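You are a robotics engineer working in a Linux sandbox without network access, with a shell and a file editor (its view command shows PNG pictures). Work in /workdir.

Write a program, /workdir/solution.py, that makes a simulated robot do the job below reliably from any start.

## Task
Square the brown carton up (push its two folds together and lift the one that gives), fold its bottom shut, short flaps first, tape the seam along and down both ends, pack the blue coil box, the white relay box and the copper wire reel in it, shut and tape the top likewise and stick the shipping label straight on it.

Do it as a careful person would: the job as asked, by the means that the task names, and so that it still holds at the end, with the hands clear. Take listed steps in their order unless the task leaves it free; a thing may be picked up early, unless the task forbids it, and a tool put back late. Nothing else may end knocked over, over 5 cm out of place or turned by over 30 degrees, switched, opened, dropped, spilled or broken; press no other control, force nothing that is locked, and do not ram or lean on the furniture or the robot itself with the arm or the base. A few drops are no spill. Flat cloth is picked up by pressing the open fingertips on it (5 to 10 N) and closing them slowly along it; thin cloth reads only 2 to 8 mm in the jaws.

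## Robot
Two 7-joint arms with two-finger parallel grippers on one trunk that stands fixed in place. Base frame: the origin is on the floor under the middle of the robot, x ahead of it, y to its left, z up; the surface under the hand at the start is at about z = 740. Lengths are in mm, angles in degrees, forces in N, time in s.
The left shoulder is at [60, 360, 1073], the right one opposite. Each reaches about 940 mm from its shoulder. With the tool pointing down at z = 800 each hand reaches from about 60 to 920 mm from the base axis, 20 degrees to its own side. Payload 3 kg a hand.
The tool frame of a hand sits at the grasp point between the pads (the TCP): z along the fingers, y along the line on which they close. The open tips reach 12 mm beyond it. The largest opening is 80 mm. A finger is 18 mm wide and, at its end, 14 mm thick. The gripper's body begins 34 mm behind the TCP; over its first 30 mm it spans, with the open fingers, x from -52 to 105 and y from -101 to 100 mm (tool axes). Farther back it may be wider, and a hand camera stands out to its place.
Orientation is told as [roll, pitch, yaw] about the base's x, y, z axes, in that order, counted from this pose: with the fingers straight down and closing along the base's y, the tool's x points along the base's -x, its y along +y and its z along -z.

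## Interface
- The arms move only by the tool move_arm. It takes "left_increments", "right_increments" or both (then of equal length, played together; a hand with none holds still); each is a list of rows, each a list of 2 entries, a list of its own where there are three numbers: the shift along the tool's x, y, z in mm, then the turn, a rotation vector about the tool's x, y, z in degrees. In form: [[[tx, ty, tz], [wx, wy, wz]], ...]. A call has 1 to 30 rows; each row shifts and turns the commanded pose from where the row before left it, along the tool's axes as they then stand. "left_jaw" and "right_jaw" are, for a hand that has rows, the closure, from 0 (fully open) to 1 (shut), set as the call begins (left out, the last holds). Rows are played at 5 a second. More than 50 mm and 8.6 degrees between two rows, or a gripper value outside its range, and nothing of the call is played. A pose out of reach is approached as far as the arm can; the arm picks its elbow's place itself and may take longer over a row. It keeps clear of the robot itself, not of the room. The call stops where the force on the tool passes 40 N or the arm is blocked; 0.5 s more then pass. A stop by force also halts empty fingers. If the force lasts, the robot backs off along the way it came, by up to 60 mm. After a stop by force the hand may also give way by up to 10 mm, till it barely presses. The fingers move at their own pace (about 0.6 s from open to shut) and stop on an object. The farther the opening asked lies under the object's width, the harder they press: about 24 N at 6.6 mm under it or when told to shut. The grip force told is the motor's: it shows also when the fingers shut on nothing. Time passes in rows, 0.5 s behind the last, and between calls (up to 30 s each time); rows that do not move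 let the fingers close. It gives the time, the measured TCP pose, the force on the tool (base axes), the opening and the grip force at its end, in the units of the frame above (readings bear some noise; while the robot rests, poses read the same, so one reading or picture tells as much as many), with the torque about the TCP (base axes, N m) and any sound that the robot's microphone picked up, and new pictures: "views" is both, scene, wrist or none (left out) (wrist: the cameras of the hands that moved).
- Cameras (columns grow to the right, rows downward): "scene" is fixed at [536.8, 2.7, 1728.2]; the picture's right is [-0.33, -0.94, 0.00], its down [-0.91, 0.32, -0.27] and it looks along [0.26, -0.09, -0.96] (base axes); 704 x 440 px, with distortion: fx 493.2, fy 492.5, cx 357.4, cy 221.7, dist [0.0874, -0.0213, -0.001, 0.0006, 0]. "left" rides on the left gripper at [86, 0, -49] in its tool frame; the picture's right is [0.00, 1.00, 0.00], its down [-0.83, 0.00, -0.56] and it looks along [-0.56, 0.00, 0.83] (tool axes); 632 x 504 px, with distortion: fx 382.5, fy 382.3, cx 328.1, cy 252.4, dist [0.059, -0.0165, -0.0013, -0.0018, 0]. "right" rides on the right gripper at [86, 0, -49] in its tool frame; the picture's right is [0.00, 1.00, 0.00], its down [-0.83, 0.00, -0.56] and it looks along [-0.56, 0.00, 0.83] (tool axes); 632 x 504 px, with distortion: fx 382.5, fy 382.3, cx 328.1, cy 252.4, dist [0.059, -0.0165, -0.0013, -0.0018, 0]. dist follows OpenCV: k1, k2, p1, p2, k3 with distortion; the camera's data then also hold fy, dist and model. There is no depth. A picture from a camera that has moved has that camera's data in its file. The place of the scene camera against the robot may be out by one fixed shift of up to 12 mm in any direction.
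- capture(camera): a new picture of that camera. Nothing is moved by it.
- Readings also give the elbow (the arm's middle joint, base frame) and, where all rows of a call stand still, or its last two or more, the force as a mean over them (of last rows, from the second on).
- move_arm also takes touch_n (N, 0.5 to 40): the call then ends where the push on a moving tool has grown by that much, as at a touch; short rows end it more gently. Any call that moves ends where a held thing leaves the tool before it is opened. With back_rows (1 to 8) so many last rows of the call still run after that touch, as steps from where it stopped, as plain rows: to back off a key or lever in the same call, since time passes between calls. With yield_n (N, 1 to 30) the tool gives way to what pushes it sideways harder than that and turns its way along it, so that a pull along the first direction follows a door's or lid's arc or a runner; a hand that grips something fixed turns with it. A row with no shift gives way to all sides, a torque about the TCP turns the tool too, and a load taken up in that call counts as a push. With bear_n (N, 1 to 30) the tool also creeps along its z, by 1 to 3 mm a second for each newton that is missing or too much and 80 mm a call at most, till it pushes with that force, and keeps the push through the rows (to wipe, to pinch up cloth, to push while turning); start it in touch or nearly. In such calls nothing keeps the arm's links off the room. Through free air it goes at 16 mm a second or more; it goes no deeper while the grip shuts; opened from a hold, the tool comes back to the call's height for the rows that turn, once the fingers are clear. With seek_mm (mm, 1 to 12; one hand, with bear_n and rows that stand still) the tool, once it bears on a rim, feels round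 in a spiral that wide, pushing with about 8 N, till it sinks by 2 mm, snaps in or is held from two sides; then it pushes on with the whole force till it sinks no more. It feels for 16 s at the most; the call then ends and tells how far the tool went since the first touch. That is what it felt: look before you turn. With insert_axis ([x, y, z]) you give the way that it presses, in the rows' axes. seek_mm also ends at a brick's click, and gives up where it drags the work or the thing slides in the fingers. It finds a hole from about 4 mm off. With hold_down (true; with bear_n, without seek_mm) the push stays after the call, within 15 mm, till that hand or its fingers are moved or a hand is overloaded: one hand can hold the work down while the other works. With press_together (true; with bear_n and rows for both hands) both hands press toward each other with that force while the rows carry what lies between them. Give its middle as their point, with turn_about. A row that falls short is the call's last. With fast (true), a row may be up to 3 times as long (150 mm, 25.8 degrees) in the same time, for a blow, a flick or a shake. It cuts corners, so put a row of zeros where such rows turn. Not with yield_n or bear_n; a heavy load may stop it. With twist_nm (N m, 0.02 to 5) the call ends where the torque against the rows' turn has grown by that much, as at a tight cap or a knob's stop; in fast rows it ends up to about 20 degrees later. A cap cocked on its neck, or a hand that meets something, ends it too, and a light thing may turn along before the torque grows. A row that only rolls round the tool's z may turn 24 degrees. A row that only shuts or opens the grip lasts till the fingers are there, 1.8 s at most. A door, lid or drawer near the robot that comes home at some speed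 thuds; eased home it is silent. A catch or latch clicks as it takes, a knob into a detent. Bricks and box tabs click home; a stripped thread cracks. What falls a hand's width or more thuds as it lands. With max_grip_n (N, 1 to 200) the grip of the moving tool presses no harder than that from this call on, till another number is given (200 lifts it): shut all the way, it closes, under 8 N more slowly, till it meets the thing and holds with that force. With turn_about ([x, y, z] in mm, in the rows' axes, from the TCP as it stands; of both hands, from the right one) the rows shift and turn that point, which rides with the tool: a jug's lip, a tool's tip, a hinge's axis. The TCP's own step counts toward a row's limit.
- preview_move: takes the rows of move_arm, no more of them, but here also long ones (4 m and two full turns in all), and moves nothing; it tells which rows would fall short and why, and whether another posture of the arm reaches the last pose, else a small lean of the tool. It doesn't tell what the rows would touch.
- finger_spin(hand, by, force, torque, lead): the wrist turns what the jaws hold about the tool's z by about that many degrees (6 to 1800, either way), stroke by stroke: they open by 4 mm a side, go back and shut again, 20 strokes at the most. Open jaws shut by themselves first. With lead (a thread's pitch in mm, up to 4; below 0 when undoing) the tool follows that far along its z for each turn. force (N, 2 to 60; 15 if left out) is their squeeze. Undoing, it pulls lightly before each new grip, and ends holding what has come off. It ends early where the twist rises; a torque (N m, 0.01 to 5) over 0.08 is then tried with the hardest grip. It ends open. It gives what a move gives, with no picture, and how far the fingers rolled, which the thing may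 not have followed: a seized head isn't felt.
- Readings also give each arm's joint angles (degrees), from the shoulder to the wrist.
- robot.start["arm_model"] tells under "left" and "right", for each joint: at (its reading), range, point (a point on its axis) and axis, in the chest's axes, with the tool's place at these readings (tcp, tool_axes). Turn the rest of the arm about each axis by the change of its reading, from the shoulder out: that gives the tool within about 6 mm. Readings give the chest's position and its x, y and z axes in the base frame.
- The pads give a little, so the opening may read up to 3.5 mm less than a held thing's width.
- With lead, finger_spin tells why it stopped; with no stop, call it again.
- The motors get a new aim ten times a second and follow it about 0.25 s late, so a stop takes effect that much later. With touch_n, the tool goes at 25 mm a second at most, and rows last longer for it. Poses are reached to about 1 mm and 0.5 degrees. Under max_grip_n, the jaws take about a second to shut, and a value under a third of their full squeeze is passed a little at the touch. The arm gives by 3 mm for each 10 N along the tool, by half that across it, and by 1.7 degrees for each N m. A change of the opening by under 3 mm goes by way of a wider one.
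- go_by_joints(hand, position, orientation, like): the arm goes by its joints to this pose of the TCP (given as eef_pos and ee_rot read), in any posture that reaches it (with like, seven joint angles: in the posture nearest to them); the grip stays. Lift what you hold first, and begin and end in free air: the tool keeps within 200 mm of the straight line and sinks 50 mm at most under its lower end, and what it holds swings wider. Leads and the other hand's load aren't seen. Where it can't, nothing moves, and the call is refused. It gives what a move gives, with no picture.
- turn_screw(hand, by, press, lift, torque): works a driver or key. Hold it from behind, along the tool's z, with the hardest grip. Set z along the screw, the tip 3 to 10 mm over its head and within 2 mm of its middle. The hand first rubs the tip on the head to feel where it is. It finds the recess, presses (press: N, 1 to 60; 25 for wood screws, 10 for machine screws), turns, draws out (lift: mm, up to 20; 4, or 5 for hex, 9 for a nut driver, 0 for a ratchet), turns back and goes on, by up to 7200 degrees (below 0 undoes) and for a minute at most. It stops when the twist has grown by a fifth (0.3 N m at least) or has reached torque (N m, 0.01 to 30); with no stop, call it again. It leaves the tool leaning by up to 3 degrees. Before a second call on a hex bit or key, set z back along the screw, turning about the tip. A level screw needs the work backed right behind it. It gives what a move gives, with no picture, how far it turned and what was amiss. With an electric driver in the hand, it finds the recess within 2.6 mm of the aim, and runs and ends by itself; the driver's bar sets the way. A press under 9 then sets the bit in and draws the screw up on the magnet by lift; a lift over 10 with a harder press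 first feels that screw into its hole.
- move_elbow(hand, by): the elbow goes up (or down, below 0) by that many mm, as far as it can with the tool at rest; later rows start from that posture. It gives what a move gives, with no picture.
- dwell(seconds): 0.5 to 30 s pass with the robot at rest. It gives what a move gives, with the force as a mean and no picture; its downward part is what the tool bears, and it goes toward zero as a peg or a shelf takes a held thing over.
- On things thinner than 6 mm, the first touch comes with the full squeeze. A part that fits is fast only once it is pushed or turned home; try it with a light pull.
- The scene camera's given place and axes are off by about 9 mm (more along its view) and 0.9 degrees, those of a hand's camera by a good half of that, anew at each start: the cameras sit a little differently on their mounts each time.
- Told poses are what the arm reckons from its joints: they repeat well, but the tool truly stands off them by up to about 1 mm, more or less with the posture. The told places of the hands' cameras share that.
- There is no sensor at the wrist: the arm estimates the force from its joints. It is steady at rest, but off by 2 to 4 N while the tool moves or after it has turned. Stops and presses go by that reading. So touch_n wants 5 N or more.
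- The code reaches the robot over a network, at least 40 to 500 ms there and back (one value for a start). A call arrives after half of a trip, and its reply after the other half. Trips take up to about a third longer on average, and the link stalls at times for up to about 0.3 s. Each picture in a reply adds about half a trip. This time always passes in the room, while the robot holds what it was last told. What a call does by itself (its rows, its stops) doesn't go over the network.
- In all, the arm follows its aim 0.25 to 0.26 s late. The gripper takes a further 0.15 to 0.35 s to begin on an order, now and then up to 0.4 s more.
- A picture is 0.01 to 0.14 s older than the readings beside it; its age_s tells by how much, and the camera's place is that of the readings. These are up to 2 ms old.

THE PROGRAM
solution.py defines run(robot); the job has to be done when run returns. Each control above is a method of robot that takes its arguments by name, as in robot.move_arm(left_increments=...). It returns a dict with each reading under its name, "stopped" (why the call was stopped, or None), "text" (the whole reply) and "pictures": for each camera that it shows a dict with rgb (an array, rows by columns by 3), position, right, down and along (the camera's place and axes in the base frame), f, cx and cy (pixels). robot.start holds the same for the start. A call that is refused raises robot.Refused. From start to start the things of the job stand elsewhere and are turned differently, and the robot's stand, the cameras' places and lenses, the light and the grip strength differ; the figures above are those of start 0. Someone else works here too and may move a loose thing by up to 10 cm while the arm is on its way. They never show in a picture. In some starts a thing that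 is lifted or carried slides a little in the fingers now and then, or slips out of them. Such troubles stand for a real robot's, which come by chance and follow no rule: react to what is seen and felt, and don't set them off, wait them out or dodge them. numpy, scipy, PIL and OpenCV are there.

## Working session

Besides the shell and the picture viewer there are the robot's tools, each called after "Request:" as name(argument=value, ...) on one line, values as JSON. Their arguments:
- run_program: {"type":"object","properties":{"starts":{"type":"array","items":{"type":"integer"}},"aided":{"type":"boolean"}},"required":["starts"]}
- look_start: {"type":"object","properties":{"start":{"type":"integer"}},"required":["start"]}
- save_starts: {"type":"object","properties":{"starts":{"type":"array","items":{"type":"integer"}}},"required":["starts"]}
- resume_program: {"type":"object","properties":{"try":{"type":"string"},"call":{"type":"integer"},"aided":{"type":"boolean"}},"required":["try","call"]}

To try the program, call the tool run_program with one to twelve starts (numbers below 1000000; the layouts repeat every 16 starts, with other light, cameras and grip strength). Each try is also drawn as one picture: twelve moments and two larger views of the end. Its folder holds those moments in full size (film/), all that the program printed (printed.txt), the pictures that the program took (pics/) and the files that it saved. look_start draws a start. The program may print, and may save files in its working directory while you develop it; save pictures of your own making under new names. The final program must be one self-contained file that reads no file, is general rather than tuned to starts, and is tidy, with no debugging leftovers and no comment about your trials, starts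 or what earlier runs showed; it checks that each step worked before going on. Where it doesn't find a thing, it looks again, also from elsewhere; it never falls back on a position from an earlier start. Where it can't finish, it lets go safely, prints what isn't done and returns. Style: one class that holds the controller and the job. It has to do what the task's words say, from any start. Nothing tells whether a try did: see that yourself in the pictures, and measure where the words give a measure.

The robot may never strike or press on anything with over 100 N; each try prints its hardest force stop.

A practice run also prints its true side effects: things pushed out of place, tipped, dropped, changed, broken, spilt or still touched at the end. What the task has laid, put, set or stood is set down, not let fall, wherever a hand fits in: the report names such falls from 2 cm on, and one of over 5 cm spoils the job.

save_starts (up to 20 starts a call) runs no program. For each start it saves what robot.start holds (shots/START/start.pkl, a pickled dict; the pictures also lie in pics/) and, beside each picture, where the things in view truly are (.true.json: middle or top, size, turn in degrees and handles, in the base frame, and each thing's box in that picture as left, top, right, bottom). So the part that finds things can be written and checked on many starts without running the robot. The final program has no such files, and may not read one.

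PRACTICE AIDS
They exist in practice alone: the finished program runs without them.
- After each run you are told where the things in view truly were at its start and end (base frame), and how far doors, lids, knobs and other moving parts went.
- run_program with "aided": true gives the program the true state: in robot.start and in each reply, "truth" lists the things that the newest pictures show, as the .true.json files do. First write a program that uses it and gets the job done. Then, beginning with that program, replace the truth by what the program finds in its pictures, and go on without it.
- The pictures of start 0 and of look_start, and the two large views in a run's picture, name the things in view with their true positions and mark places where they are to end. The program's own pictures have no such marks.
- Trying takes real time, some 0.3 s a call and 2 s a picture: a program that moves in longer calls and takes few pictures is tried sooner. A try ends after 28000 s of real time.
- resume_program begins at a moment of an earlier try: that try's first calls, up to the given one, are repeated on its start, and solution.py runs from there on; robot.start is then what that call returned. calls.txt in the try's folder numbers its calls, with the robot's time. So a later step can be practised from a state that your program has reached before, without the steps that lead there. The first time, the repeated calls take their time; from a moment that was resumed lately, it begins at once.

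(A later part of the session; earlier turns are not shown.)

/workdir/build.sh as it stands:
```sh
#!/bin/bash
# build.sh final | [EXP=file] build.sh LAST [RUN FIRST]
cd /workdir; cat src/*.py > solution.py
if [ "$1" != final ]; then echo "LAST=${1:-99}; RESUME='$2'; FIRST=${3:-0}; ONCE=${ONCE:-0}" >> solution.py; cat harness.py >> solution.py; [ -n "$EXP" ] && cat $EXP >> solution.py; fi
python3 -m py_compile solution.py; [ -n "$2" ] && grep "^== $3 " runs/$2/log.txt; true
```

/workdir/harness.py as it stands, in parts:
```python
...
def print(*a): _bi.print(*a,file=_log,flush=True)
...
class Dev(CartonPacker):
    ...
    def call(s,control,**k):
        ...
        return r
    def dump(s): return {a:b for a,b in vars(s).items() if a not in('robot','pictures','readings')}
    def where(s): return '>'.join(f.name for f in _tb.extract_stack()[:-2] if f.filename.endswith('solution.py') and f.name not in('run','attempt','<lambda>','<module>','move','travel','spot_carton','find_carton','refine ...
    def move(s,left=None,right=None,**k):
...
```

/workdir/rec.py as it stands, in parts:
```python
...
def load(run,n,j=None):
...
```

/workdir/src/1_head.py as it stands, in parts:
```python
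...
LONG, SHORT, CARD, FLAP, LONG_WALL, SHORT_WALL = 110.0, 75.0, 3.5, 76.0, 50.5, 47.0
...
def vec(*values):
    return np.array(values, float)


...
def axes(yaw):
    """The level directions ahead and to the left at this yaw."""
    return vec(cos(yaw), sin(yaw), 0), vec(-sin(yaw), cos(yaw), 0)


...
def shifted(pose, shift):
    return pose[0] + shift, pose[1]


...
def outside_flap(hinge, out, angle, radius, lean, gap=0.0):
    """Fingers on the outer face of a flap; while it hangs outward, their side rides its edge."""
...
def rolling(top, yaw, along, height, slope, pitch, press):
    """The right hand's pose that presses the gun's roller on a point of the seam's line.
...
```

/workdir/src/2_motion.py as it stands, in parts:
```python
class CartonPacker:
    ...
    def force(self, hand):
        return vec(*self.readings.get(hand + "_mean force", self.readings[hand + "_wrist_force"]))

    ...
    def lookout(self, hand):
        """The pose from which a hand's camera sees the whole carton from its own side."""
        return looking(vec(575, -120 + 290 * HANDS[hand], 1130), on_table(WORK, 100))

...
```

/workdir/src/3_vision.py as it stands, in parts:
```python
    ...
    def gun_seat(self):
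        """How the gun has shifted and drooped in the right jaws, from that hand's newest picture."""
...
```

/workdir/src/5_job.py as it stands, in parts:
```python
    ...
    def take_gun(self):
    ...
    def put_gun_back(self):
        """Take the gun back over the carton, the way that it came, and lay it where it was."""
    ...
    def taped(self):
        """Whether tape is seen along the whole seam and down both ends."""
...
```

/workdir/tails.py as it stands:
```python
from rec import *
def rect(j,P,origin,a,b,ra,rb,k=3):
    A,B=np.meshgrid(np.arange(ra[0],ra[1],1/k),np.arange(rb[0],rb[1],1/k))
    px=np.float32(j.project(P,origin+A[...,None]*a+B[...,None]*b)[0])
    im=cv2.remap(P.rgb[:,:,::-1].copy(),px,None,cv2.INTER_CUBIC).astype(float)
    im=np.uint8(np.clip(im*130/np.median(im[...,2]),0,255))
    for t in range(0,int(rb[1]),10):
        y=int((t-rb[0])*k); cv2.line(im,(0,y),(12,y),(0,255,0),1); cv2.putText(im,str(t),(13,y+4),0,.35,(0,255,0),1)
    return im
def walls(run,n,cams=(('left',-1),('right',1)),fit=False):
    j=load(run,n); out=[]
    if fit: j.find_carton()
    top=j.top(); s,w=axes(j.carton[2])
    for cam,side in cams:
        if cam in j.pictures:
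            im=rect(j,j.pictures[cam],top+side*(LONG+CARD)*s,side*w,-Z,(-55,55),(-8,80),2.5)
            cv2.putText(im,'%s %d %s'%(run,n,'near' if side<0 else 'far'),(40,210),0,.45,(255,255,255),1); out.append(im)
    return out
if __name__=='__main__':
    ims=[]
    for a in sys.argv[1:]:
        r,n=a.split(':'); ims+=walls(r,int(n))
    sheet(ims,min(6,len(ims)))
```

View /workdir/pics/a.png

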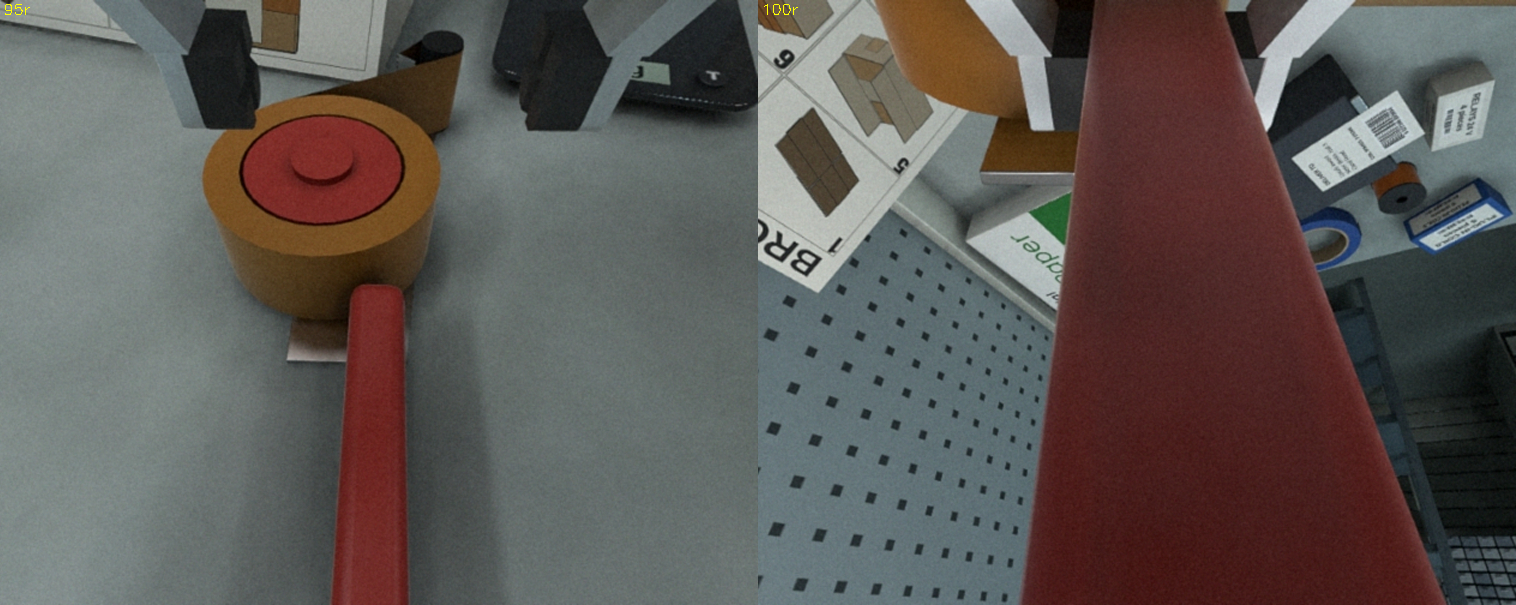

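```bash
cd /workdir && cat > expbase.py <<'EOF'
def begin(robot,run,n):
    j=Dev(robot); vars(j).update(_pk.load(open('/workdir/runs/%s/rec/%03d.pkl'%(run,n),'rb'))['state']); j.n=n; j.readings=robot.start
    return j
EOF
cat expbase.py > exp2.py; cat >> exp2.py <<'EOF'
def run(robot):
  j=begin(robot,'054_start13',92); j.aim['right']=j.lookout('right'); j.carton=vec(682.7,-132.7,-29.3,87,90,90,90,90)
  try:
    j.take_gun(); self=j
    top, yaw, far, near = self.top(), self.carton[2], LONG + CARD, -LONG - CARD
    s, w = axes(yaw); offset, droop = self.gun_seat()
    def at(*point):
        position, rotation = rolling(top, yaw, *point)
        return position - rotation @ droop.T @ offset, rotation @ droop.T
    def roll(*points,rest=4,step=8):
        self.move(right=[at(*point) for point in points], step=step, degrees=4, rest=rest)
        print('      ',points[-1],'Fs %.1f left %.1f'%(j.force('right')@s,j.force('left')@s),'q',vec(*j.readings['right_joint angles']).round())
    self.call("move_elbow", hand="right", by=150)
    self.move(right=[at(138, 0, 90, 88, 0), at(126, -44, 90, 88, 0)], step=20)
    for press in (-4,3,5,7,9,11,13,15,18,21):
        roll((far,-44,90,88,press))
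        if 'rip' in j.heard: break
    for h in(-36,-28,-20,-12,-4): roll((far,h,90,88,press+1))
    roll(*((far, 0, slope, 76 + slope / 9, 9) for slope in (70, 45, 20, 0)))
    for a in(105,97,89,81,73,65): roll((a,0,0,74,10))
    roll((0, 0, 0, 65, 10))
    pin = outside_flap(top - CARD * Z + SHORT * w - 20 * s, w, 90, 22, 32)
    self.move(left=[shifted(self.aim["left"], 37 * Z - 10 * s),
                    shifted(self.aim["left"], 52 * Z + 110 * w - 20 * s), shifted(pin, 40 * Z)], jaws={"left": 40})
    self.move(left=shifted(pin, -7 * Z), step=10)
    roll((-50, 0, 0, 55, 9), (-110, 0, 0, 46, 9))
    roll((near-8,8,0,40,0),(near-20,10,-90,25,0),(near-14,-10,-90,8,0))
    for d in(-8,-5,-2,0,2,4,6,8):
        roll((near+d,-10,-90,8,0))
        if 'rip' in j.heard: break
    for h in range(-16,-71,-6):
        roll((near+d+2,h,-90,8,0))
        if 'snap' in j.heard: break
    for p in(20,30,40,48,54):
        if 'snap' in j.heard: break
        roll((near+d,h,-90,p,0))
    self.move(right=[at(-135, -45, -90, 40, 0), at(-170, -40, -90, 40, 0), shifted(at(-168, 60, -90, 50, 0), -50 * w)], step=20)
    self.move(left=[shifted(pin, 50 * Z + 30 * w), self.lookout("left")])
    j.put_gun_back(); j.taped()
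  except Exception: print(_tb.format_exc())
EOF
EXP=exp2.py ./build.sh 10
```

```text
(no output)
```

Request:
resume_program(try="054_start13", call=92, aided=true)

```text
start 13: the program ran to its end; ended at 426 s after 63 calls; force stops 0; side effects: none; picture: runs/055_start13/film.png
truly, at the start (base frame, mm): brown carton middle [699.0, -214.0, 742.0], turned -77.0 degrees; blue coil box middle [918.0, -172.0, 758.0], turned 26.0 degrees; brown carton inside top [656.0, -225.0, 818.0], turned -77.0 degrees; white relay box middle [679.0, 150.0, 757.0], turned 85.0 degrees; copper wire reel middle [780.0, -46.0, 760.0], turned -55.0 degrees; shipping label middle [778.0, 100.0, 815.0], turned -72.0 degrees; brown carton back bottom flap middle [647.0, -381.0, 751.0], turned to 0.0 degrees (shut 90.0, open 0.0); brown carton front bottom flap middle [613.0, -235.0, 742.0], turned to 0.0 degrees (shut 90.0, open 0.0); brown carton left bottom flap middle [608.0, -200.0, 748.0], turned to 0.0 degrees (shut 90.0, open 0.0); brown carton right bottom flap middle [659.0, -414.0, 744.0], turned to -0.0 degrees (shut 90.0, open 0.0); label feeder middle [809.0, 110.0, 777.0], turned -72.0 degrees; brown carton back wall middle [734.0, -360.0, 751.0], turned to 178.0 degrees (shut 90.0, open 0.0); brown carton left wall middle [691.0, -180.0, 748.0], turned to 2.0 degrees (shut 90.0, open 0.0); masking tape middle [840.0, 305.0, 752.0], turned -90.0 degrees; brown carton left top flap middle [773.0, -160.0, 748.0], turned to 0.0 degrees (shut 90.0, open 0.0); brown carton back top flap middle [820.0, -339.0, 751.0], turned to 0.0 degrees (shut 90.0, open 0.0)
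truly, at the end (base frame, mm): brown carton middle [645.0, -193.0, 866.0], turned -31.0 degrees; blue coil box middle [676.0, 331.0, 758.0], turned 29.0 degrees; brown carton inside top [684.0, -127.0, 911.0], turned -31.0 degrees; white relay box middle [679.0, 150.0, 757.0], turned 85.0 degrees; copper wire reel middle [736.0, 239.0, 760.0], turned -114.0 degrees; shipping label middle [778.0, 100.0, 815.0], turned -72.0 degrees; brown carton right bottom flap middle [751.0, -165.0, 913.0], turned to 90.0 degrees (shut 90.0, open 0.0); brown carton left bottom flap middle [623.0, -92.0, 913.0], turned to 90.0 degrees (shut 90.0, open 0.0); brown carton left wall middle [591.0, -71.0, 866.0], turned to 87.5 degrees (shut 90.0, open 0.0); brown carton right wall middle [783.0, -186.0, 866.0], turned to 87.5 degrees (shut 90.0, open 0.0); brown carton front bottom flap middle [664.0, -160.0, 917.0], turned to 90.2 degrees (shut 90.0, open 0.0); brown carton back bottom flap middle [709.0, -97.0, 917.0], turned to 90.3 degrees (shut 90.0, open 0.0); brown carton back wall middle [729.0, -64.0, 866.0], turned to 92.5 degrees (shut 90.0, open 0.0); brown carton left top flap middle [591.0, -71.0, 782.0], turned to -0.0 degrees (shut 90.0, open 0.0); brown carton right top flap middle [782.0, -186.0, 782.0], turned to 0.2 degrees (shut 90.0, open 0.0); brown carton front top flap middle [645.0, -193.0, 778.0], turned to 0.6 degrees (shut 90.0, open 0.0)
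truly, parts that move: brown carton back bottom flap turns from 90 (shut) to 0 (open) degrees: 0 at the start, -105.6 to 90.3 on the way, 90.3 at the end; brown carton front bottom flap turns from 90 (shut) to 0 (open) degrees: 0 at the start, -109.8 to 90.9 on the way, 90.2 at the end; brown carton left bottom flap turns from 90 (shut) to 0 (open) degrees: 0 at the start, 0 to 124.4 on the way, 90 at the end; brown carton right bottom flap turns from 90 (shut) to 0 (open) degrees: -0 at the start, -0 to 123.2 on the way, 90 at the end; brown carton back wall turns from 90 (shut) to 0 (open) degrees: 178 at the start, 45 to 178 on the way, 92.5 at the end; brown carton left wall turns from 90 (shut) to 0 (open) degrees: 2 at the start, 2 to 135 on the way, 87.5 at the end; brown carton left top flap turns from 90 (shut) to 0 (open) degrees: 0 at the start, 0 to 0 on the way, -0 at the end; brown carton back top flap turns from 90 (shut) to 0 (open) degrees: 0 at the start, -1.4 to 2.1 on the way, 1.9 at the end
```

```bash
cd /workdir; cat > lg <<'EOF'
#!/bin/bash
# lg RUN [from,to]: compact log, note lines joined to the call before them
sed -n ${2:-1,\$}p /workdir/runs/$1*/log.txt | sed 's/seal>//; s/roll_tape>//; s/  */ /g; s/\[ /[/g; s/\. / /g; s/\.\]/]/g' | awk '/^ \(/{printf "%s",$0;next}{printf "\n%s",$0}' | cut -c1-${W:-210}; echo
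EOF
chmod +x lg; ./lg 055
```

```text
 93 291.2 take_gun r[560 -500 1048] e1.7 F[1 -5 0] w40.2 
 95 296.6 take_gun>pick r[814 -576 884] e0.9 F[1 -5 -1] w60.3 PIC
 spot tape gun ['right'] [815.9 -577.1 10.4] sc0.84 sh0.76 err [0.8 0 0.4] 
 96 298.6 take_gun>pick r[816 -576 815] e1.1 F[3 -5 -2] w60.3 
 97 301.4 take_gun>pick r[817 -577 770] e1.2 F[-1 1 3] w60.3 
 98 303.6 take_gun>pick>grip r[816 -577 770] e1.1 F[-1 1 3] w21.9 
 99 305.4 take_gun>rise r[816 -576 970] e1.0 F[-2 0 -4] w21.9 T0.03 el1185 
100 312.1 take_gun r[838 -220 1118] e1.4 F[0 -2 -6] w21.9 T0.04 el1283 PIC
 !inhand tape gun [-35.1 17.5 0.3] [58.6 0.5 0 ]
 !fit [0.8 -0.9 0.3 0.9 -0.2] 0.58
 !fit [-8.6 -0.9 0.5 0.9 -0.2] 0.44
 !fit [-17.7 -0.7 -0.1 0.3 -0.4] 0.41
102 315.0 r[828 -214 1054] e0.9 F[2 -2 -5] w21.9 T-0.05 el1275 
103 316.6 roll r[822 -211 1054] e0.6 F[1 -1 -6] w21.9 T0.04 el1279  (113.5, -44, 90, 88, -4) Fs 1.0 left 1.5 q [-15 37 20 92 100 59 45]
104 318.4 roll r[814 -207 1054] e0.2 F[3 -3 -6] w21.9 T-0.29 el1284  (113.5, -44, 90, 88, 3) Fs 4.4 left 1.8 q [-15 36 20 94 101 59 43]
105 319.9 roll r[812 -206 1054] e0.7 F[5 -3 -5] w21.9 T-0.72 el1286  (113.5, -44, 90, 88, 5) Fs 5.8 left 1.0 q [-15 35 20 95 101 59 42]
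106 321.5 roll r[810 -205 1054] e0.7 F[4 -3 -5] w22.2 T-0.60 el1288  (113.5, -44, 90, 88, 7) Fs 4.9 left 0.2 q [-15 35 20 95 102 59 42]
107 323.3 roll r[807 -204 1054] e0.7 F[4 -4 -4] w22.5 T-0.76 el1289 rip  (113.5, -44, 90, 88, 9) Fs 5.5 left 0.4 q [-15 34 20 96 102 59 42]
108 325.1 roll r[806 -203 1062] e0.5 F[4 -4 -6] w22.5 T-0.73 el1293  (113.5, -36, 90, 88, 10) Fs 5.7 left 0.1 q [-16 34 20 96 102 59 42]
109 326.6 roll r[806 -203 1069] e0.9 F[4 -3 -5] w22.5 T-0.73 el1297  (113.5, -28, 90, 88, 10) Fs 4.7 left 0.6 q [-16 33 20 96 102 59 43]
110 328.2 roll r[805 -202 1078] e0.6 F[5 -3 -3] w22.5 T-0.84 el1300 rip  (113.5, -20, 90, 88, 10) Fs 6.4 left 0.2 q [-16 32 21 96 102 58 44]
111 329.8 roll r[806 -202 1086] e0.2 F[6 -4 -6] w22.8 T-0.74 el1303 rip  (113.5, -12, 90, 88, 10) Fs 7.1 left -0.8 q [-16 31 21 96 101 58 45]
112 331.4 roll r[805 -202 1093] e0.4 F[5 -4 -4] w22.8 T-0.79 el1304  (113.5, -4, 90, 88, 10) Fs 5.9 left -0.5 q [-16 31 21 96 101 58 46]
113 334.2 roll r[772 -183 1109] e1.0 F[4 -1 -1] w22.2 T-0.23 el1330  (113.5, 0, 0, 76.0, 9) Fs 4.1 left 1.1 q [-16 24 22 104 105 58 33]
114 336.0 roll r[758 -175 1110] e2.8 F[2 -1 4] w22.2 T-0.27 el1338 rip  (105, 0, 0, 74, 10) Fs 2.3 left 2.1 q [-16 22 22 107 106 58 29]
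115 337.6 roll r[752 -171 1110] e3.0 F[1 -3 2] w22.2 T-0.34 el1341  (97, 0, 0, 74, 10) Fs 2.5 left 2.6 q [-16 21 23 108 107 58 29]
116 339.1 roll r[745 -168 1110] e2.7 F[2 -3 5] w22.2 T-0.16 el1344  (89, 0, 0, 74, 10) Fs 3.1 left 2.4 q [-16 20 23 110 108 58 28]
117 340.7 roll r[737 -163 1110] e3.0 F[3 -1 4] w22.2 T-0.18 el1348 rip  (81, 0, 0, 74, 10) Fs 3.1 left 2.2 q [-16 19 23 111 109 58 27]
118 342.3 roll r[731 -159 1110] e2.9 F[3 -1 5] w22.2 T-0.19 el1351  (73, 0, 0, 74, 10) Fs 2.8 left 2.4 q [-16 18 24 112 110 58 27]
119 343.9 roll r[724 -156 1110] e2.6 F[3 -2 4] w22.2 T-0.24 el1354 rip  (65, 0, 0, 74, 10) Fs 3.3 left 2.2 q [-16 17 24 114 110 58 26]
120 347.7 roll r[642 -109 1104] e2.7 F[2 -3 6] w22.2 T-0.39 el1380 rip, rip  (0, 0, 0, 65, 10) Fs 3.4 left 3.3 q [-13 6 27 128 120 58 11]
121 351.5 l[690 -76 974] e1.5 F[1 -1 -2] w39.6 
122 353.1 l[690 -77 934] e7.1 F[-2 2 12] w39.6 
123 358.9 roll r[496 -28 1076] e1.7 F[1 -2 6] w22.2 T-0.56 el1396 rip, rip, rip  (-110, 0, 0, 46, 9) Fs 2.2 left -4.0 q [-5 -10 34 148 142 59 -17]
124 364.6 roll r[411 19 968] e1.7 F[1 1 0] w21.9 LIM5=158 T0.31 el1383  (-127.5, -10, -90, 8, 0) Fs 0.3 left -2.2 q [-2 4 42 156 159 69 -77]
125 366.2 roll r[416 16 967] e2.2 F[1 0 -1] w21.9 LIM5=157 T0.10 el1382  (-121.5, -10, -90, 8, 0) Fs 1.2 left -2.2 q [-2 5 42 155 158 69 -77]
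126 367.8 roll r[418 14 967] e2.6 F[1 -1 0] w21.9 LIM5=157 T0.19 el1383  (-118.5, -10, -90, 8, 0) Fs 1.2 left -2.3 q [-3 5 41 155 157 69 -77]
127 369.4 roll r[421 13 967] e2.0 F[2 0 0] w21.9 LIM5=156 T0.31 el1383  (-115.5, -10, -90, 8, 0) Fs 1.6 left -2.7 q [-3 5 41 155 157 69 -77]
128 371.0 roll r[423 12 967] e2.6 F[0 1 0] w21.9 LIM5=156 T0.33 el1381  (-113.5, -10, -90, 8, 0) Fs -0.7 left -2.2 q [-3 5 41 155 156 69 -77]
129 372.6 roll r[423 12 968] e2.9 F[-2 3 0] w21.9 LIM5=156 T0.52 el1382 rip  (-111.5, -10, -90, 8, 0) Fs -3.5 left -0.1 q [-3 5 41 155 156 69 -76]
130 374.2 roll r[425 11 961] e3.3 F[-4 4 0] w21.9 T0.50 el1379  (-109.5, -16, -90, 8, 0) Fs -5.7 left 4.5 q [-3 7 40 154 156 69 -77]
131 375.7 roll r[424 11 955] e3.5 F[-6 5 0] w21.9 T0.52 el1377 rip  (-109.5, -22, -90, 8, 0) Fs -7.4 left 4.4 q [-3 8 40 154 155 70 -78]
132 377.3 roll r[425 11 949] e3.5 F[-6 4 -1] w21.9 T0.56 el1374  (-109.5, -28, -90, 8, 0) Fs -7.4 left 4.3 q [-3 10 40 154 155 70 -80]
133 378.9 roll r[425 11 943] e3.3 F[-5 4 -1] w21.9 T0.60 el1371  (-109.5, -34, -90, 8, 0) Fs -6.5 left 4.2 q [-3 11 39 154 154 71 -81]
134 380.5 roll r[425 10 937] e3.1 F[-6 4 -1] w21.9 T0.55 el1367 rip  (-109.5, -40, -90, 8, 0) Fs -7.5 left 5.2 q [-3 13 39 154 154 71 -82]
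135 382.1 roll r[425 10 931] e3.2 F[-4 4 -1] w21.9 T0.52 el1363  (-109.5, -46, -90, 8, 0) Fs -5.2 left 5.8 q [-6 15 41 153 153 72 -83]
136 383.7 roll r[425 10 925] e3.1 F[-5 5 -1] w21.9 T0.56 el1359  (-109.5, -52, -90, 8, 0) Fs -6.3 left 6.2 q [-5 16 40 153 153 72 -84]
137 385.3 roll r[425 10 920] e2.9 F[-4 7 0] w21.9 T0.56 el1355  (-109.5, -58, -90, 8, 0) Fs -6.4 left 6.2 q [-5 18 40 153 152 72 -85]
138 386.9 roll r[425 10 913] e2.7 F[-4 6 -1] w21.9 T0.53 el1351  (-109.5, -64, -90, 8, 0) Fs -6.8 left 5.4 q [-5 19 39 152 152 73 -86]
139 388.4 roll r[425 11 907] e2.9 F[-5 5 0] w21.9 T0.57 el1346  (-109.5, -70, -90, 8, 0) Fs -6.9 left 5.6 q [-5 20 38 152 151 73 -87]
140 390.9 roll r[439 3 942] e2.3 F[2 0 -2] w22.2 T0.34 el1367  (-111.5, -70, -90, 20, 0) Fs 1.4 left 4.4 q [-8 13 42 152 151 70 -69]
141 393.0 roll r[455 -6 967] e2.0 F[-1 0 -1] w22.2 T0.48 el1377  (-111.5, -70, -90, 30, 0) Fs -0.3 left 4.5 q [-10 8 42 152 149 68 -53]
142 395.2 roll r[475 -18 989] e1.9 F[0 1 -2] w22.2 T0.28 el1383  (-111.5, -70, -90, 40, 0) Fs -0.1 left 4.2 q [-12 4 42 151 147 65 -38]
143 397.4 roll r[492 -26 1005] e2.4 F[-4 1 -1] w22.2 T0.44 el1385 snap  (-111.5, -70, -90, 48, 0) Fs -4.1 left 5.1 q [-13 2 41 149 144 64 -26]
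144 400.4 r[424 -46 1138] e1.2 F[0 -2 -3] w22.2 T0.16 el1371 
145 402.9 l[606 81 1101] e1.1 F[2 -2 -1] w39.6 
147 411.6 put_gun_back r[814 -575 1000] e2.6 F[0 1 -4] w21.9 T-0.03 el1194 
148 412.4 put_gun_back>set_down>rise r[814 -575 1001] e2.9 F[0 1 -3] w21.9 T-0.02 el1194 
149 414.8 put_gun_back>set_down r[819 -576 795] e3.1 F[-1 0 -4] w21.9 T0.17 el1112 
150 416.4 put_gun_back>set_down r[820 -577 772] e5.1 F[-2 1 1] w21.9 T-0.08 el1098 
151 418.3 put_gun_back>set_down>grip r[819 -577 770] e3.5 F[-1 1 1] w60.0 T-0.19 el1094 
152 419.5 put_gun_back>set_down r[819 -577 885] e3.3 F[-1 0 0] w60.0 PIC
153 422.4 taped>view_carton l[607 81 1100] e1.0 F[2 -1 -2] w39.6 r[608 -321 1102] e0.9 F[0 3 2] w60.0 PIC
 carton bottom up srl [686 -129 -32 88 84 83 85 85] sc0.85 sh0.84 err [-1.4 -0.1 0.5 -0.6] bbf=90 btf=1 fbf=90 ftf=0 lbf=90 ltf=0 lw=87 rbf=90
 !tape 1.00
154 425.1 taped l[559 -36 989] e0.6 F[3 -3 -2] w39.6 r[797 -228 988] e1.2 F[-2 6 2] w60.0 PIC
 !tape 1.00
 !tape 1.00
155 426.4 taped>rise l[559 -36 1049] e1.2 F[2 -2 -3] w39.6 r[796 -229 1050] e0.3 F[0 6 1] w60.0 
```

```bash
cd /workdir && ./py tails.py 055_start13:154
```

```text
(no output)
```

View /workdir/pics/a.png

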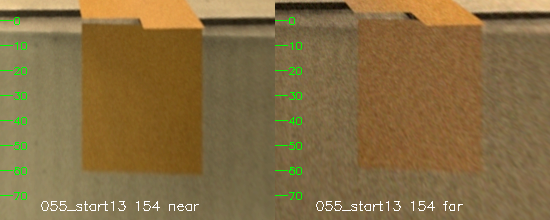

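```bash
cd /workdir
cat expbase.py > exp3.py; cat >> exp3.py <<'EOF'
def run(robot):
  j=begin(robot,'054_start13',92); j.aim['right']=j.lookout('right'); j.carton=vec(682.7,-132.7,-29.3,87,90,90,90,90)
  try:
    self=j; g0=j.grip
    def grip(h,o):
        if o==0:
            g0(h,27); P,R=j.aim[h]; j.move(right=(P-R[:,0]*12.5,R),step=3,rest=2,views='wrist')
        return g0(h,o)
    j.grip=grip; j.take_gun(); j.grip=g0
    top, yaw, far, near = self.top(), self.carton[2], LONG + CARD, -LONG - CARD
    s, w = axes(yaw)
    def at(*point):
        position, rotation = rolling(top, yaw, *point)
        return position - rotation[:,0]*11, rotation
    def roll(*points,rest=4,step=8,**k):
        self.move(right=[at(*point) for point in points], step=step, degrees=4, rest=rest,**k)
        print('      ',points[-1],'Fs %.1f left %.1f'%(j.force('right')@s,j.force('left')@s))
    self.call("move_elbow", hand="right", by=150)
    self.move(right=[at(138, 0, 90, 88, 0), at(126, -44, 90, 88, 0)], step=20)
    for press in (-4,1,3,5,7,9,11,13,15,18,21,24): roll((far,-44,90,88,press))
    roll((far,-44,90,88,-6),views='wrist')
    for press in (5,10,15,20): roll((far,-30,90,78,press))
    roll((far,-10,90,78,20),views='wrist')
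  except Exception: print(_tb.format_exc())
EOF
EXP=exp3.py ./build.sh 10
```

```text
(no output)
```

Request:
resume_program(try="054_start13", call=92, aided=true)

```text
start 13: the program ran to its end; ended at 297 s after 3 calls; force stops 0; side effects: sp carton back bottom is still touched; sp carton front bottom is still touched; picture: runs/056_start13/film.png
truly, at the start (base frame, mm): brown carton middle [699.0, -214.0, 742.0], turned -77.0 degrees; blue coil box middle [918.0, -172.0, 758.0], turned 26.0 degrees; brown carton inside top [656.0, -225.0, 818.0], turned -77.0 degrees; white relay box middle [679.0, 150.0, 757.0], turned 85.0 degrees; copper wire reel middle [780.0, -46.0, 760.0], turned -55.0 degrees; shipping label middle [778.0, 100.0, 815.0], turned -72.0 degrees; brown carton back bottom flap middle [647.0, -381.0, 751.0], turned to 0.0 degrees (shut 90.0, open 0.0); brown carton front bottom flap middle [613.0, -235.0, 742.0], turned to 0.0 degrees (shut 90.0, open 0.0); brown carton left bottom flap middle [608.0, -200.0, 748.0], turned to 0.0 degrees (shut 90.0, open 0.0); brown carton right bottom flap middle [659.0, -414.0, 744.0], turned to -0.0 degrees (shut 90.0, open 0.0); label feeder middle [809.0, 110.0, 777.0], turned -72.0 degrees; brown carton back wall middle [734.0, -360.0, 751.0], turned to 178.0 degrees (shut 90.0, open 0.0); brown carton left wall middle [691.0, -180.0, 748.0], turned to 2.0 degrees (shut 90.0, open 0.0); masking tape middle [840.0, 305.0, 752.0], turned -90.0 degrees; brown carton left top flap middle [773.0, -160.0, 748.0], turned to 0.0 degrees (shut 90.0, open 0.0); brown carton back top flap middle [820.0, -339.0, 751.0], turned to 0.0 degrees (shut 90.0, open 0.0)
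truly, at the end (base frame, mm): brown carton middle [642.0, -195.0, 866.0], turned -31.0 degrees; blue coil box middle [676.0, 331.0, 758.0], turned 29.0 degrees; brown carton inside top [682.0, -129.0, 911.0], turned -31.0 degrees; white relay box middle [679.0, 150.0, 757.0], turned 85.0 degrees; copper wire reel middle [736.0, 239.0, 760.0], turned -114.0 degrees; shipping label middle [778.0, 100.0, 815.0], turned -72.0 degrees; brown carton left bottom flap middle [620.0, -94.0, 913.0], turned to 90.0 degrees (shut 90.0, open 0.0); brown carton left wall middle [589.0, -73.0, 866.0], turned to 87.4 degrees (shut 90.0, open 0.0); brown carton front bottom flap middle [662.0, -162.0, 917.0], turned to 90.3 degrees (shut 90.0, open 0.0); brown carton back bottom flap middle [707.0, -100.0, 917.0], turned to 90.3 degrees (shut 90.0, open 0.0); red tape gun middle [847.0, -553.0, 769.0], turned 10.0 degrees; brown carton back wall middle [727.0, -67.0, 866.0], turned to 92.6 degrees (shut 90.0, open 0.0); brown carton right bottom flap middle [748.0, -168.0, 913.0], turned to 90.0 degrees (shut 90.0, open 0.0); brown carton front top flap middle [642.0, -195.0, 778.0], turned to 1.0 degrees (shut 90.0, open 0.0); brown carton right wall middle [780.0, -189.0, 866.0], turned to 87.4 degrees (shut 90.0, open 0.0); brown carton right top flap middle [780.0, -189.0, 782.0], turned to 0.2 degrees (shut 90.0, open 0.0)
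truly, parts that move: brown carton back bottom flap turns from 90 (shut) to 0 (open) degrees: 0 at the start, 0 to 90.3 on the way, 90.3 at the end; brown carton front bottom flap turns from 90 (shut) to 0 (open) degrees: 0 at the start, 0 to 90.3 on the way, 90.3 at the end; brown carton left bottom flap turns from 90 (shut) to 0 (open) degrees: 0 at the start, 0 to 90 on the way, 90 at the end; brown carton right bottom flap turns from 90 (shut) to 0 (open) degrees: -0 at the start, -0 to 90 on the way, 90 at the end; brown carton back wall turns from 90 (shut) to 0 (open) degrees: 178 at the start, 92.6 to 178 on the way, 92.6 at the end; brown carton left wall turns from 90 (shut) to 0 (open) degrees: 2 at the start, 2 to 87.4 on the way, 87.4 at the end; brown carton left top flap turns from 90 (shut) to 0 (open) degrees: 0 at the start, 0 to 0 on the way, -0 at the end; brown carton back top flap turns from 90 (shut) to 0 (open) degrees: 0 at the start, 0 to 0 on the way, 0 at the end
```

```bash
cd /workdir; ./lg 056
```

```text
 93 291.1 take_gun r[559 -500 1049] e1.6 F[1 -5 0] w40.2 
 95 296.5 take_gun>pick r[813 -577 884] e0.8 F[3 -4 -1] w60.3 PIC
Traceback (most recent call last):
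 File "solution.py", line 1892, in run
 j.grip=grip; j.take_gun(); j.grip=g0
 ~~~~~~~~~~^^
 File "solution.py", line 1565, in take_gun
 self.pick(GUN, "right", grasp, 60, 22.5)
 ~~~~~~~~~^^^^^^^^^^^^^^^^^^^^^^^^^^^^^^^
 File "solution.py", line 1192, in pick
 self.travel(**{hand: [shifted(hover, 70 * Z), hover]}, jaws={hand: opening}, views="wrist")
 ~~~~~~~~~~~^^^^^^^^^^^^^^^^^^^^^^^^^^^^^^^^^^^^^^^^^^^^^^^^^^^^^^^^^^^^^^^^^^^^^^^^^^^^^^^^
 File "solution.py", line 509, in travel
 self.move(**paths, rest=1, **options)
 ~~~~~~~~~^^^^^^^^^^^^^^^^^^^^^^^^^^^^
 File "solution.py", line 1807, in move
 try: return super().move(left,right,**k)
 ~~~~~~~~~~~~^^^^^^^^^^^^^^^^
 File "solution.py", line 476, in move
 reply = self.call("move_arm", **options)
 File "solution.py", line 1801, in call
 _pk.dump(dict(readings={a:b for a,b in s.readings.items() if a not in('pictures',)},truth=s.fresh,state=s.dump(),
 ~~~~~~~~^^^^^^^^^^^^^^^^^^^^^^^^^^^^^^^^^^^^^^^^^^^^^^^^^^^^^^^^^^^^^^^^^^^^^^^^^^^^^^^^^^^^^^^^^^^^^^^^^^^^^^^^^
AttributeError: Can't get local object 'run.<locals>.grip'
```

```bash
cd /workdir && sed -i "s/if a not in('robot','pictures','readings')}/if a not in('robot','pictures','readings') and not callable(b)}/" harness.py && EXP=exp3.py ./build.sh 10
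```

```text
(no output)
```

Request:
resume_program(try="054_start13", call=92, aided=true)

```text
start 13: the program ran to its end; ended at 351 s after 30 calls; force stops 0; side effects: sp carton back bottom is still touched; sp carton front bottom is still touched; sp gun is still touched; picture: runs/057_start13/film.png
truly, at the start (base frame, mm): brown carton middle [699.0, -214.0, 742.0], turned -77.0 degrees; blue coil box middle [918.0, -172.0, 758.0], turned 26.0 degrees; brown carton inside top [656.0, -225.0, 818.0], turned -77.0 degrees; white relay box middle [679.0, 150.0, 757.0], turned 85.0 degrees; copper wire reel middle [780.0, -46.0, 760.0], turned -55.0 degrees; shipping label middle [778.0, 100.0, 815.0], turned -72.0 degrees; brown carton back bottom flap middle [647.0, -381.0, 751.0], turned to 0.0 degrees (shut 90.0, open 0.0); brown carton front bottom flap middle [613.0, -235.0, 742.0], turned to 0.0 degrees (shut 90.0, open 0.0); brown carton left bottom flap middle [608.0, -200.0, 748.0], turned to 0.0 degrees (shut 90.0, open 0.0); brown carton right bottom flap middle [659.0, -414.0, 744.0], turned to -0.0 degrees (shut 90.0, open 0.0); label feeder middle [809.0, 110.0, 777.0], turned -72.0 degrees; brown carton back wall middle [734.0, -360.0, 751.0], turned to 178.0 degrees (shut 90.0, open 0.0); brown carton left wall middle [691.0, -180.0, 748.0], turned to 2.0 degrees (shut 90.0, open 0.0); masking tape middle [840.0, 305.0, 752.0], turned -90.0 degrees; brown carton left top flap middle [773.0, -160.0, 748.0], turned to 0.0 degrees (shut 90.0, open 0.0); brown carton back top flap middle [820.0, -339.0, 751.0], turned to 0.0 degrees (shut 90.0, open 0.0)
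truly, at the end (base frame, mm): brown carton middle [642.0, -195.0, 866.0], turned -31.0 degrees; blue coil box middle [676.0, 331.0, 758.0], turned 29.0 degrees; brown carton inside top [681.0, -129.0, 911.0], turned -31.0 degrees; white relay box middle [679.0, 150.0, 757.0], turned 85.0 degrees; copper wire reel middle [736.0, 239.0, 760.0], turned -114.0 degrees; shipping label middle [778.0, 100.0, 815.0], turned -72.0 degrees; brown carton left bottom flap middle [620.0, -94.0, 913.0], turned to 90.0 degrees (shut 90.0, open 0.0); red tape gun middle [794.0, -195.0, 1050.0], turned -22.0 degrees; brown carton left wall middle [588.0, -73.0, 866.0], turned to 87.4 degrees (shut 90.0, open 0.0); brown carton front bottom flap middle [662.0, -162.0, 917.0], turned to 90.3 degrees (shut 90.0, open 0.0); brown carton back bottom flap middle [707.0, -99.0, 917.0], turned to 90.3 degrees (shut 90.0, open 0.0); brown carton back wall middle [727.0, -66.0, 867.0], turned to 92.6 degrees (shut 90.0, open 0.0); brown carton front top flap middle [643.0, -194.0, 778.0], turned to 0.7 degrees (shut 90.0, open 0.0); label feeder middle [809.0, 110.0, 777.0], turned -72.0 degrees
truly, parts that move: brown carton back bottom flap turns from 90 (shut) to 0 (open) degrees: 0 at the start, 0 to 90.3 on the way, 90.3 at the end; brown carton front bottom flap turns from 90 (shut) to 0 (open) degrees: 0 at the start, 0 to 90.3 on the way, 90.3 at the end; brown carton left bottom flap turns from 90 (shut) to 0 (open) degrees: 0 at the start, 0 to 90 on the way, 90 at the end; brown carton right bottom flap turns from 90 (shut) to 0 (open) degrees: -0 at the start, -0 to 90 on the way, 90 at the end; brown carton back wall turns from 90 (shut) to 0 (open) degrees: 178 at the start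, 92.6 to 178 on the way, 92.6 at the end; brown carton left wall turns from 90 (shut) to 0 (open) degrees: 2 at the start, 2 to 87.4 on the way, 87.4 at the end; brown carton left top flap turns from 90 (shut) to 0 (open) degrees: 0 at the start, 0 to 0 on the way, -0 at the end; brown carton back top flap turns from 90 (shut) to 0 (open) degrees: 0 at the start, 0 to 0 on the way, 0 at the end
```

```bash
cd /workdir; ./lg 057
```

```text
 93 291.1 take_gun r[559 -500 1049] e1.6 F[1 -5 0] w40.2 
 95 296.5 take_gun>pick r[814 -575 883] e1.8 F[3 -4 -1] w60.3 PIC
 spot tape gun ['right'] [815.7 -577.1 10.3] sc0.84 sh0.76 err [0.6 0 0.3] 
 96 298.5 take_gun>pick r[816 -575 813] e2.4 F[3 -5 -1] w60.3 
 97 301.1 take_gun>pick r[816 -575 768] e2.9 F[-1 2 1] w60.3 
 98 303.1 take_gun>pick>grip>grip r[816 -575 768] e2.1 F[-1 2 2] w27.3 
 99 305.1 take_gun>pick>grip r[828 -572 767] e2.9 F[-1 1 -1] w27.3 PIC
100 307.1 take_gun>pick>grip>grip r[828 -573 768] e2.2 F[-1 1 1] w22.2 
101 309.1 take_gun>rise r[816 -570 970] e1.4 F[-2 1 -4] w21.9 T-0.05 el1186 
102 316.5 take_gun r[839 -219 1118] e1.3 F[0 0 -6] w21.9 T0.03 el1282 PIC
 !inhand tape gun [-28.3 17.8 0.4] [65.3 0.6 -3.6]
104 320.0 r[829 -214 1043] e1.2 F[2 -2 -5] w21.9 T-0.22 el1268 
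105 321.6 roll r[823 -211 1043] e0.9 F[1 -1 -5] w21.9 T0.08 el1272  (113.5, -44, 90, 88, -4) Fs 0.9 left 1.0
106 323.3 roll r[817 -208 1043] e0.5 F[3 -3 -5] w21.9 T-0.60 el1276  (113.5, -44, 90, 88, 1) Fs 4.0 left 0.9
107 324.9 roll r[816 -207 1044] e1.1 F[4 -4 -7] w21.9 T-0.67 el1278  (113.5, -44, 90, 88, 3) Fs 5.1 left 0.5
108 326.6 roll r[813 -206 1043] e1.2 F[4 -3 -6] w22.2 T-0.73 el1279  (113.5, -44, 90, 88, 5) Fs 5.0 left 1.2
109 328.2 roll r[811 -204 1043] e1.1 F[5 -3 -4] w22.5 T-0.81 el1281  (113.5, -44, 90, 88, 7) Fs 5.9 left 1.0
110 329.8 roll r[808 -203 1043] e1.0 F[6 -3 -6] w22.8 T-0.83 el1282 rip  (113.5, -44, 90, 88, 9) Fs 6.5 left 0.1
111 331.4 roll r[806 -201 1043] e1.1 F[5 -3 -5] w22.8 T-0.93 el1285  (113.5, -44, 90, 88, 11) Fs 6.4 left 0.2
112 333.0 roll r[804 -201 1044] e2.0 F[6 -3 -4] w23.1 T-1.03 el1287  (113.5, -44, 90, 88, 13) Fs 6.5 left -0.5
113 334.6 roll r[801 -200 1043] e1.4 F[6 -3 -5] w23.4 T-0.96 el1288  (113.5, -44, 90, 88, 15) Fs 6.6 left -0.9
114 336.1 roll r[797 -198 1042] e1.3 F[6 -5 -5] w23.7 T-1.05 el1291  (113.5, -44, 90, 88, 18) Fs 7.2 left 0.2
115 337.7 roll r[794 -196 1043] e2.1 F[5 -5 -6] w24.0 T-1.10 el1292  (113.5, -44, 90, 88, 21) Fs 7.0 left 0.4
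116 339.3 roll r[791 -194 1043] e2.3 F[6 -5 -5] w24.6 T-1.03 el1295  (113.5, -44, 90, 88, 24) Fs 7.6 left 0.2
117 341.9 roll r[826 -212 1042] e1.3 F[-1 -1 -6] w21.9 T-0.09 el1270 PIC
 !inhand tape gun [-31.6 17.3 0.8] [61.8 -0.4 -4.4] (113.5, -44, 90, 88, -6) Fs 0.2 left 2.2
118 344.6 roll r[787 -192 1059] e0.9 F[3 -2 -7] w22.2 T-0.68 el1302 rip  (113.5, -30, 90, 78, 5) Fs 3.3 left 0.7
119 346.1 roll r[781 -188 1058] e1.0 F[3 -2 -7] w22.8 T-0.85 el1306  (113.5, -30, 90, 78, 10) Fs 3.2 left 0.6
120 347.7 roll r[776 -186 1058] e2.5 F[5 -4 -5] w23.4 T-0.76 el1309  (113.5, -30, 90, 78, 15) Fs 6.3 left -0.7
121 349.3 roll r[771 -182 1057] e2.6 F[4 -5 -3] w24.3 T-0.76 el1312  (113.5, -30, 90, 78, 20) Fs 6.1 left 1.1
122 351.3 roll r[770 -182 1075] e1.4 F[3 -4 -6] w24.3 T-0.33 el1319 PIC
 !inhand tape gun [-30.7 21.3 0.6] [59.5 -7.3 -3.1] (113.5, -10, 90, 78, 20) Fs 4.4 left 0.7
```

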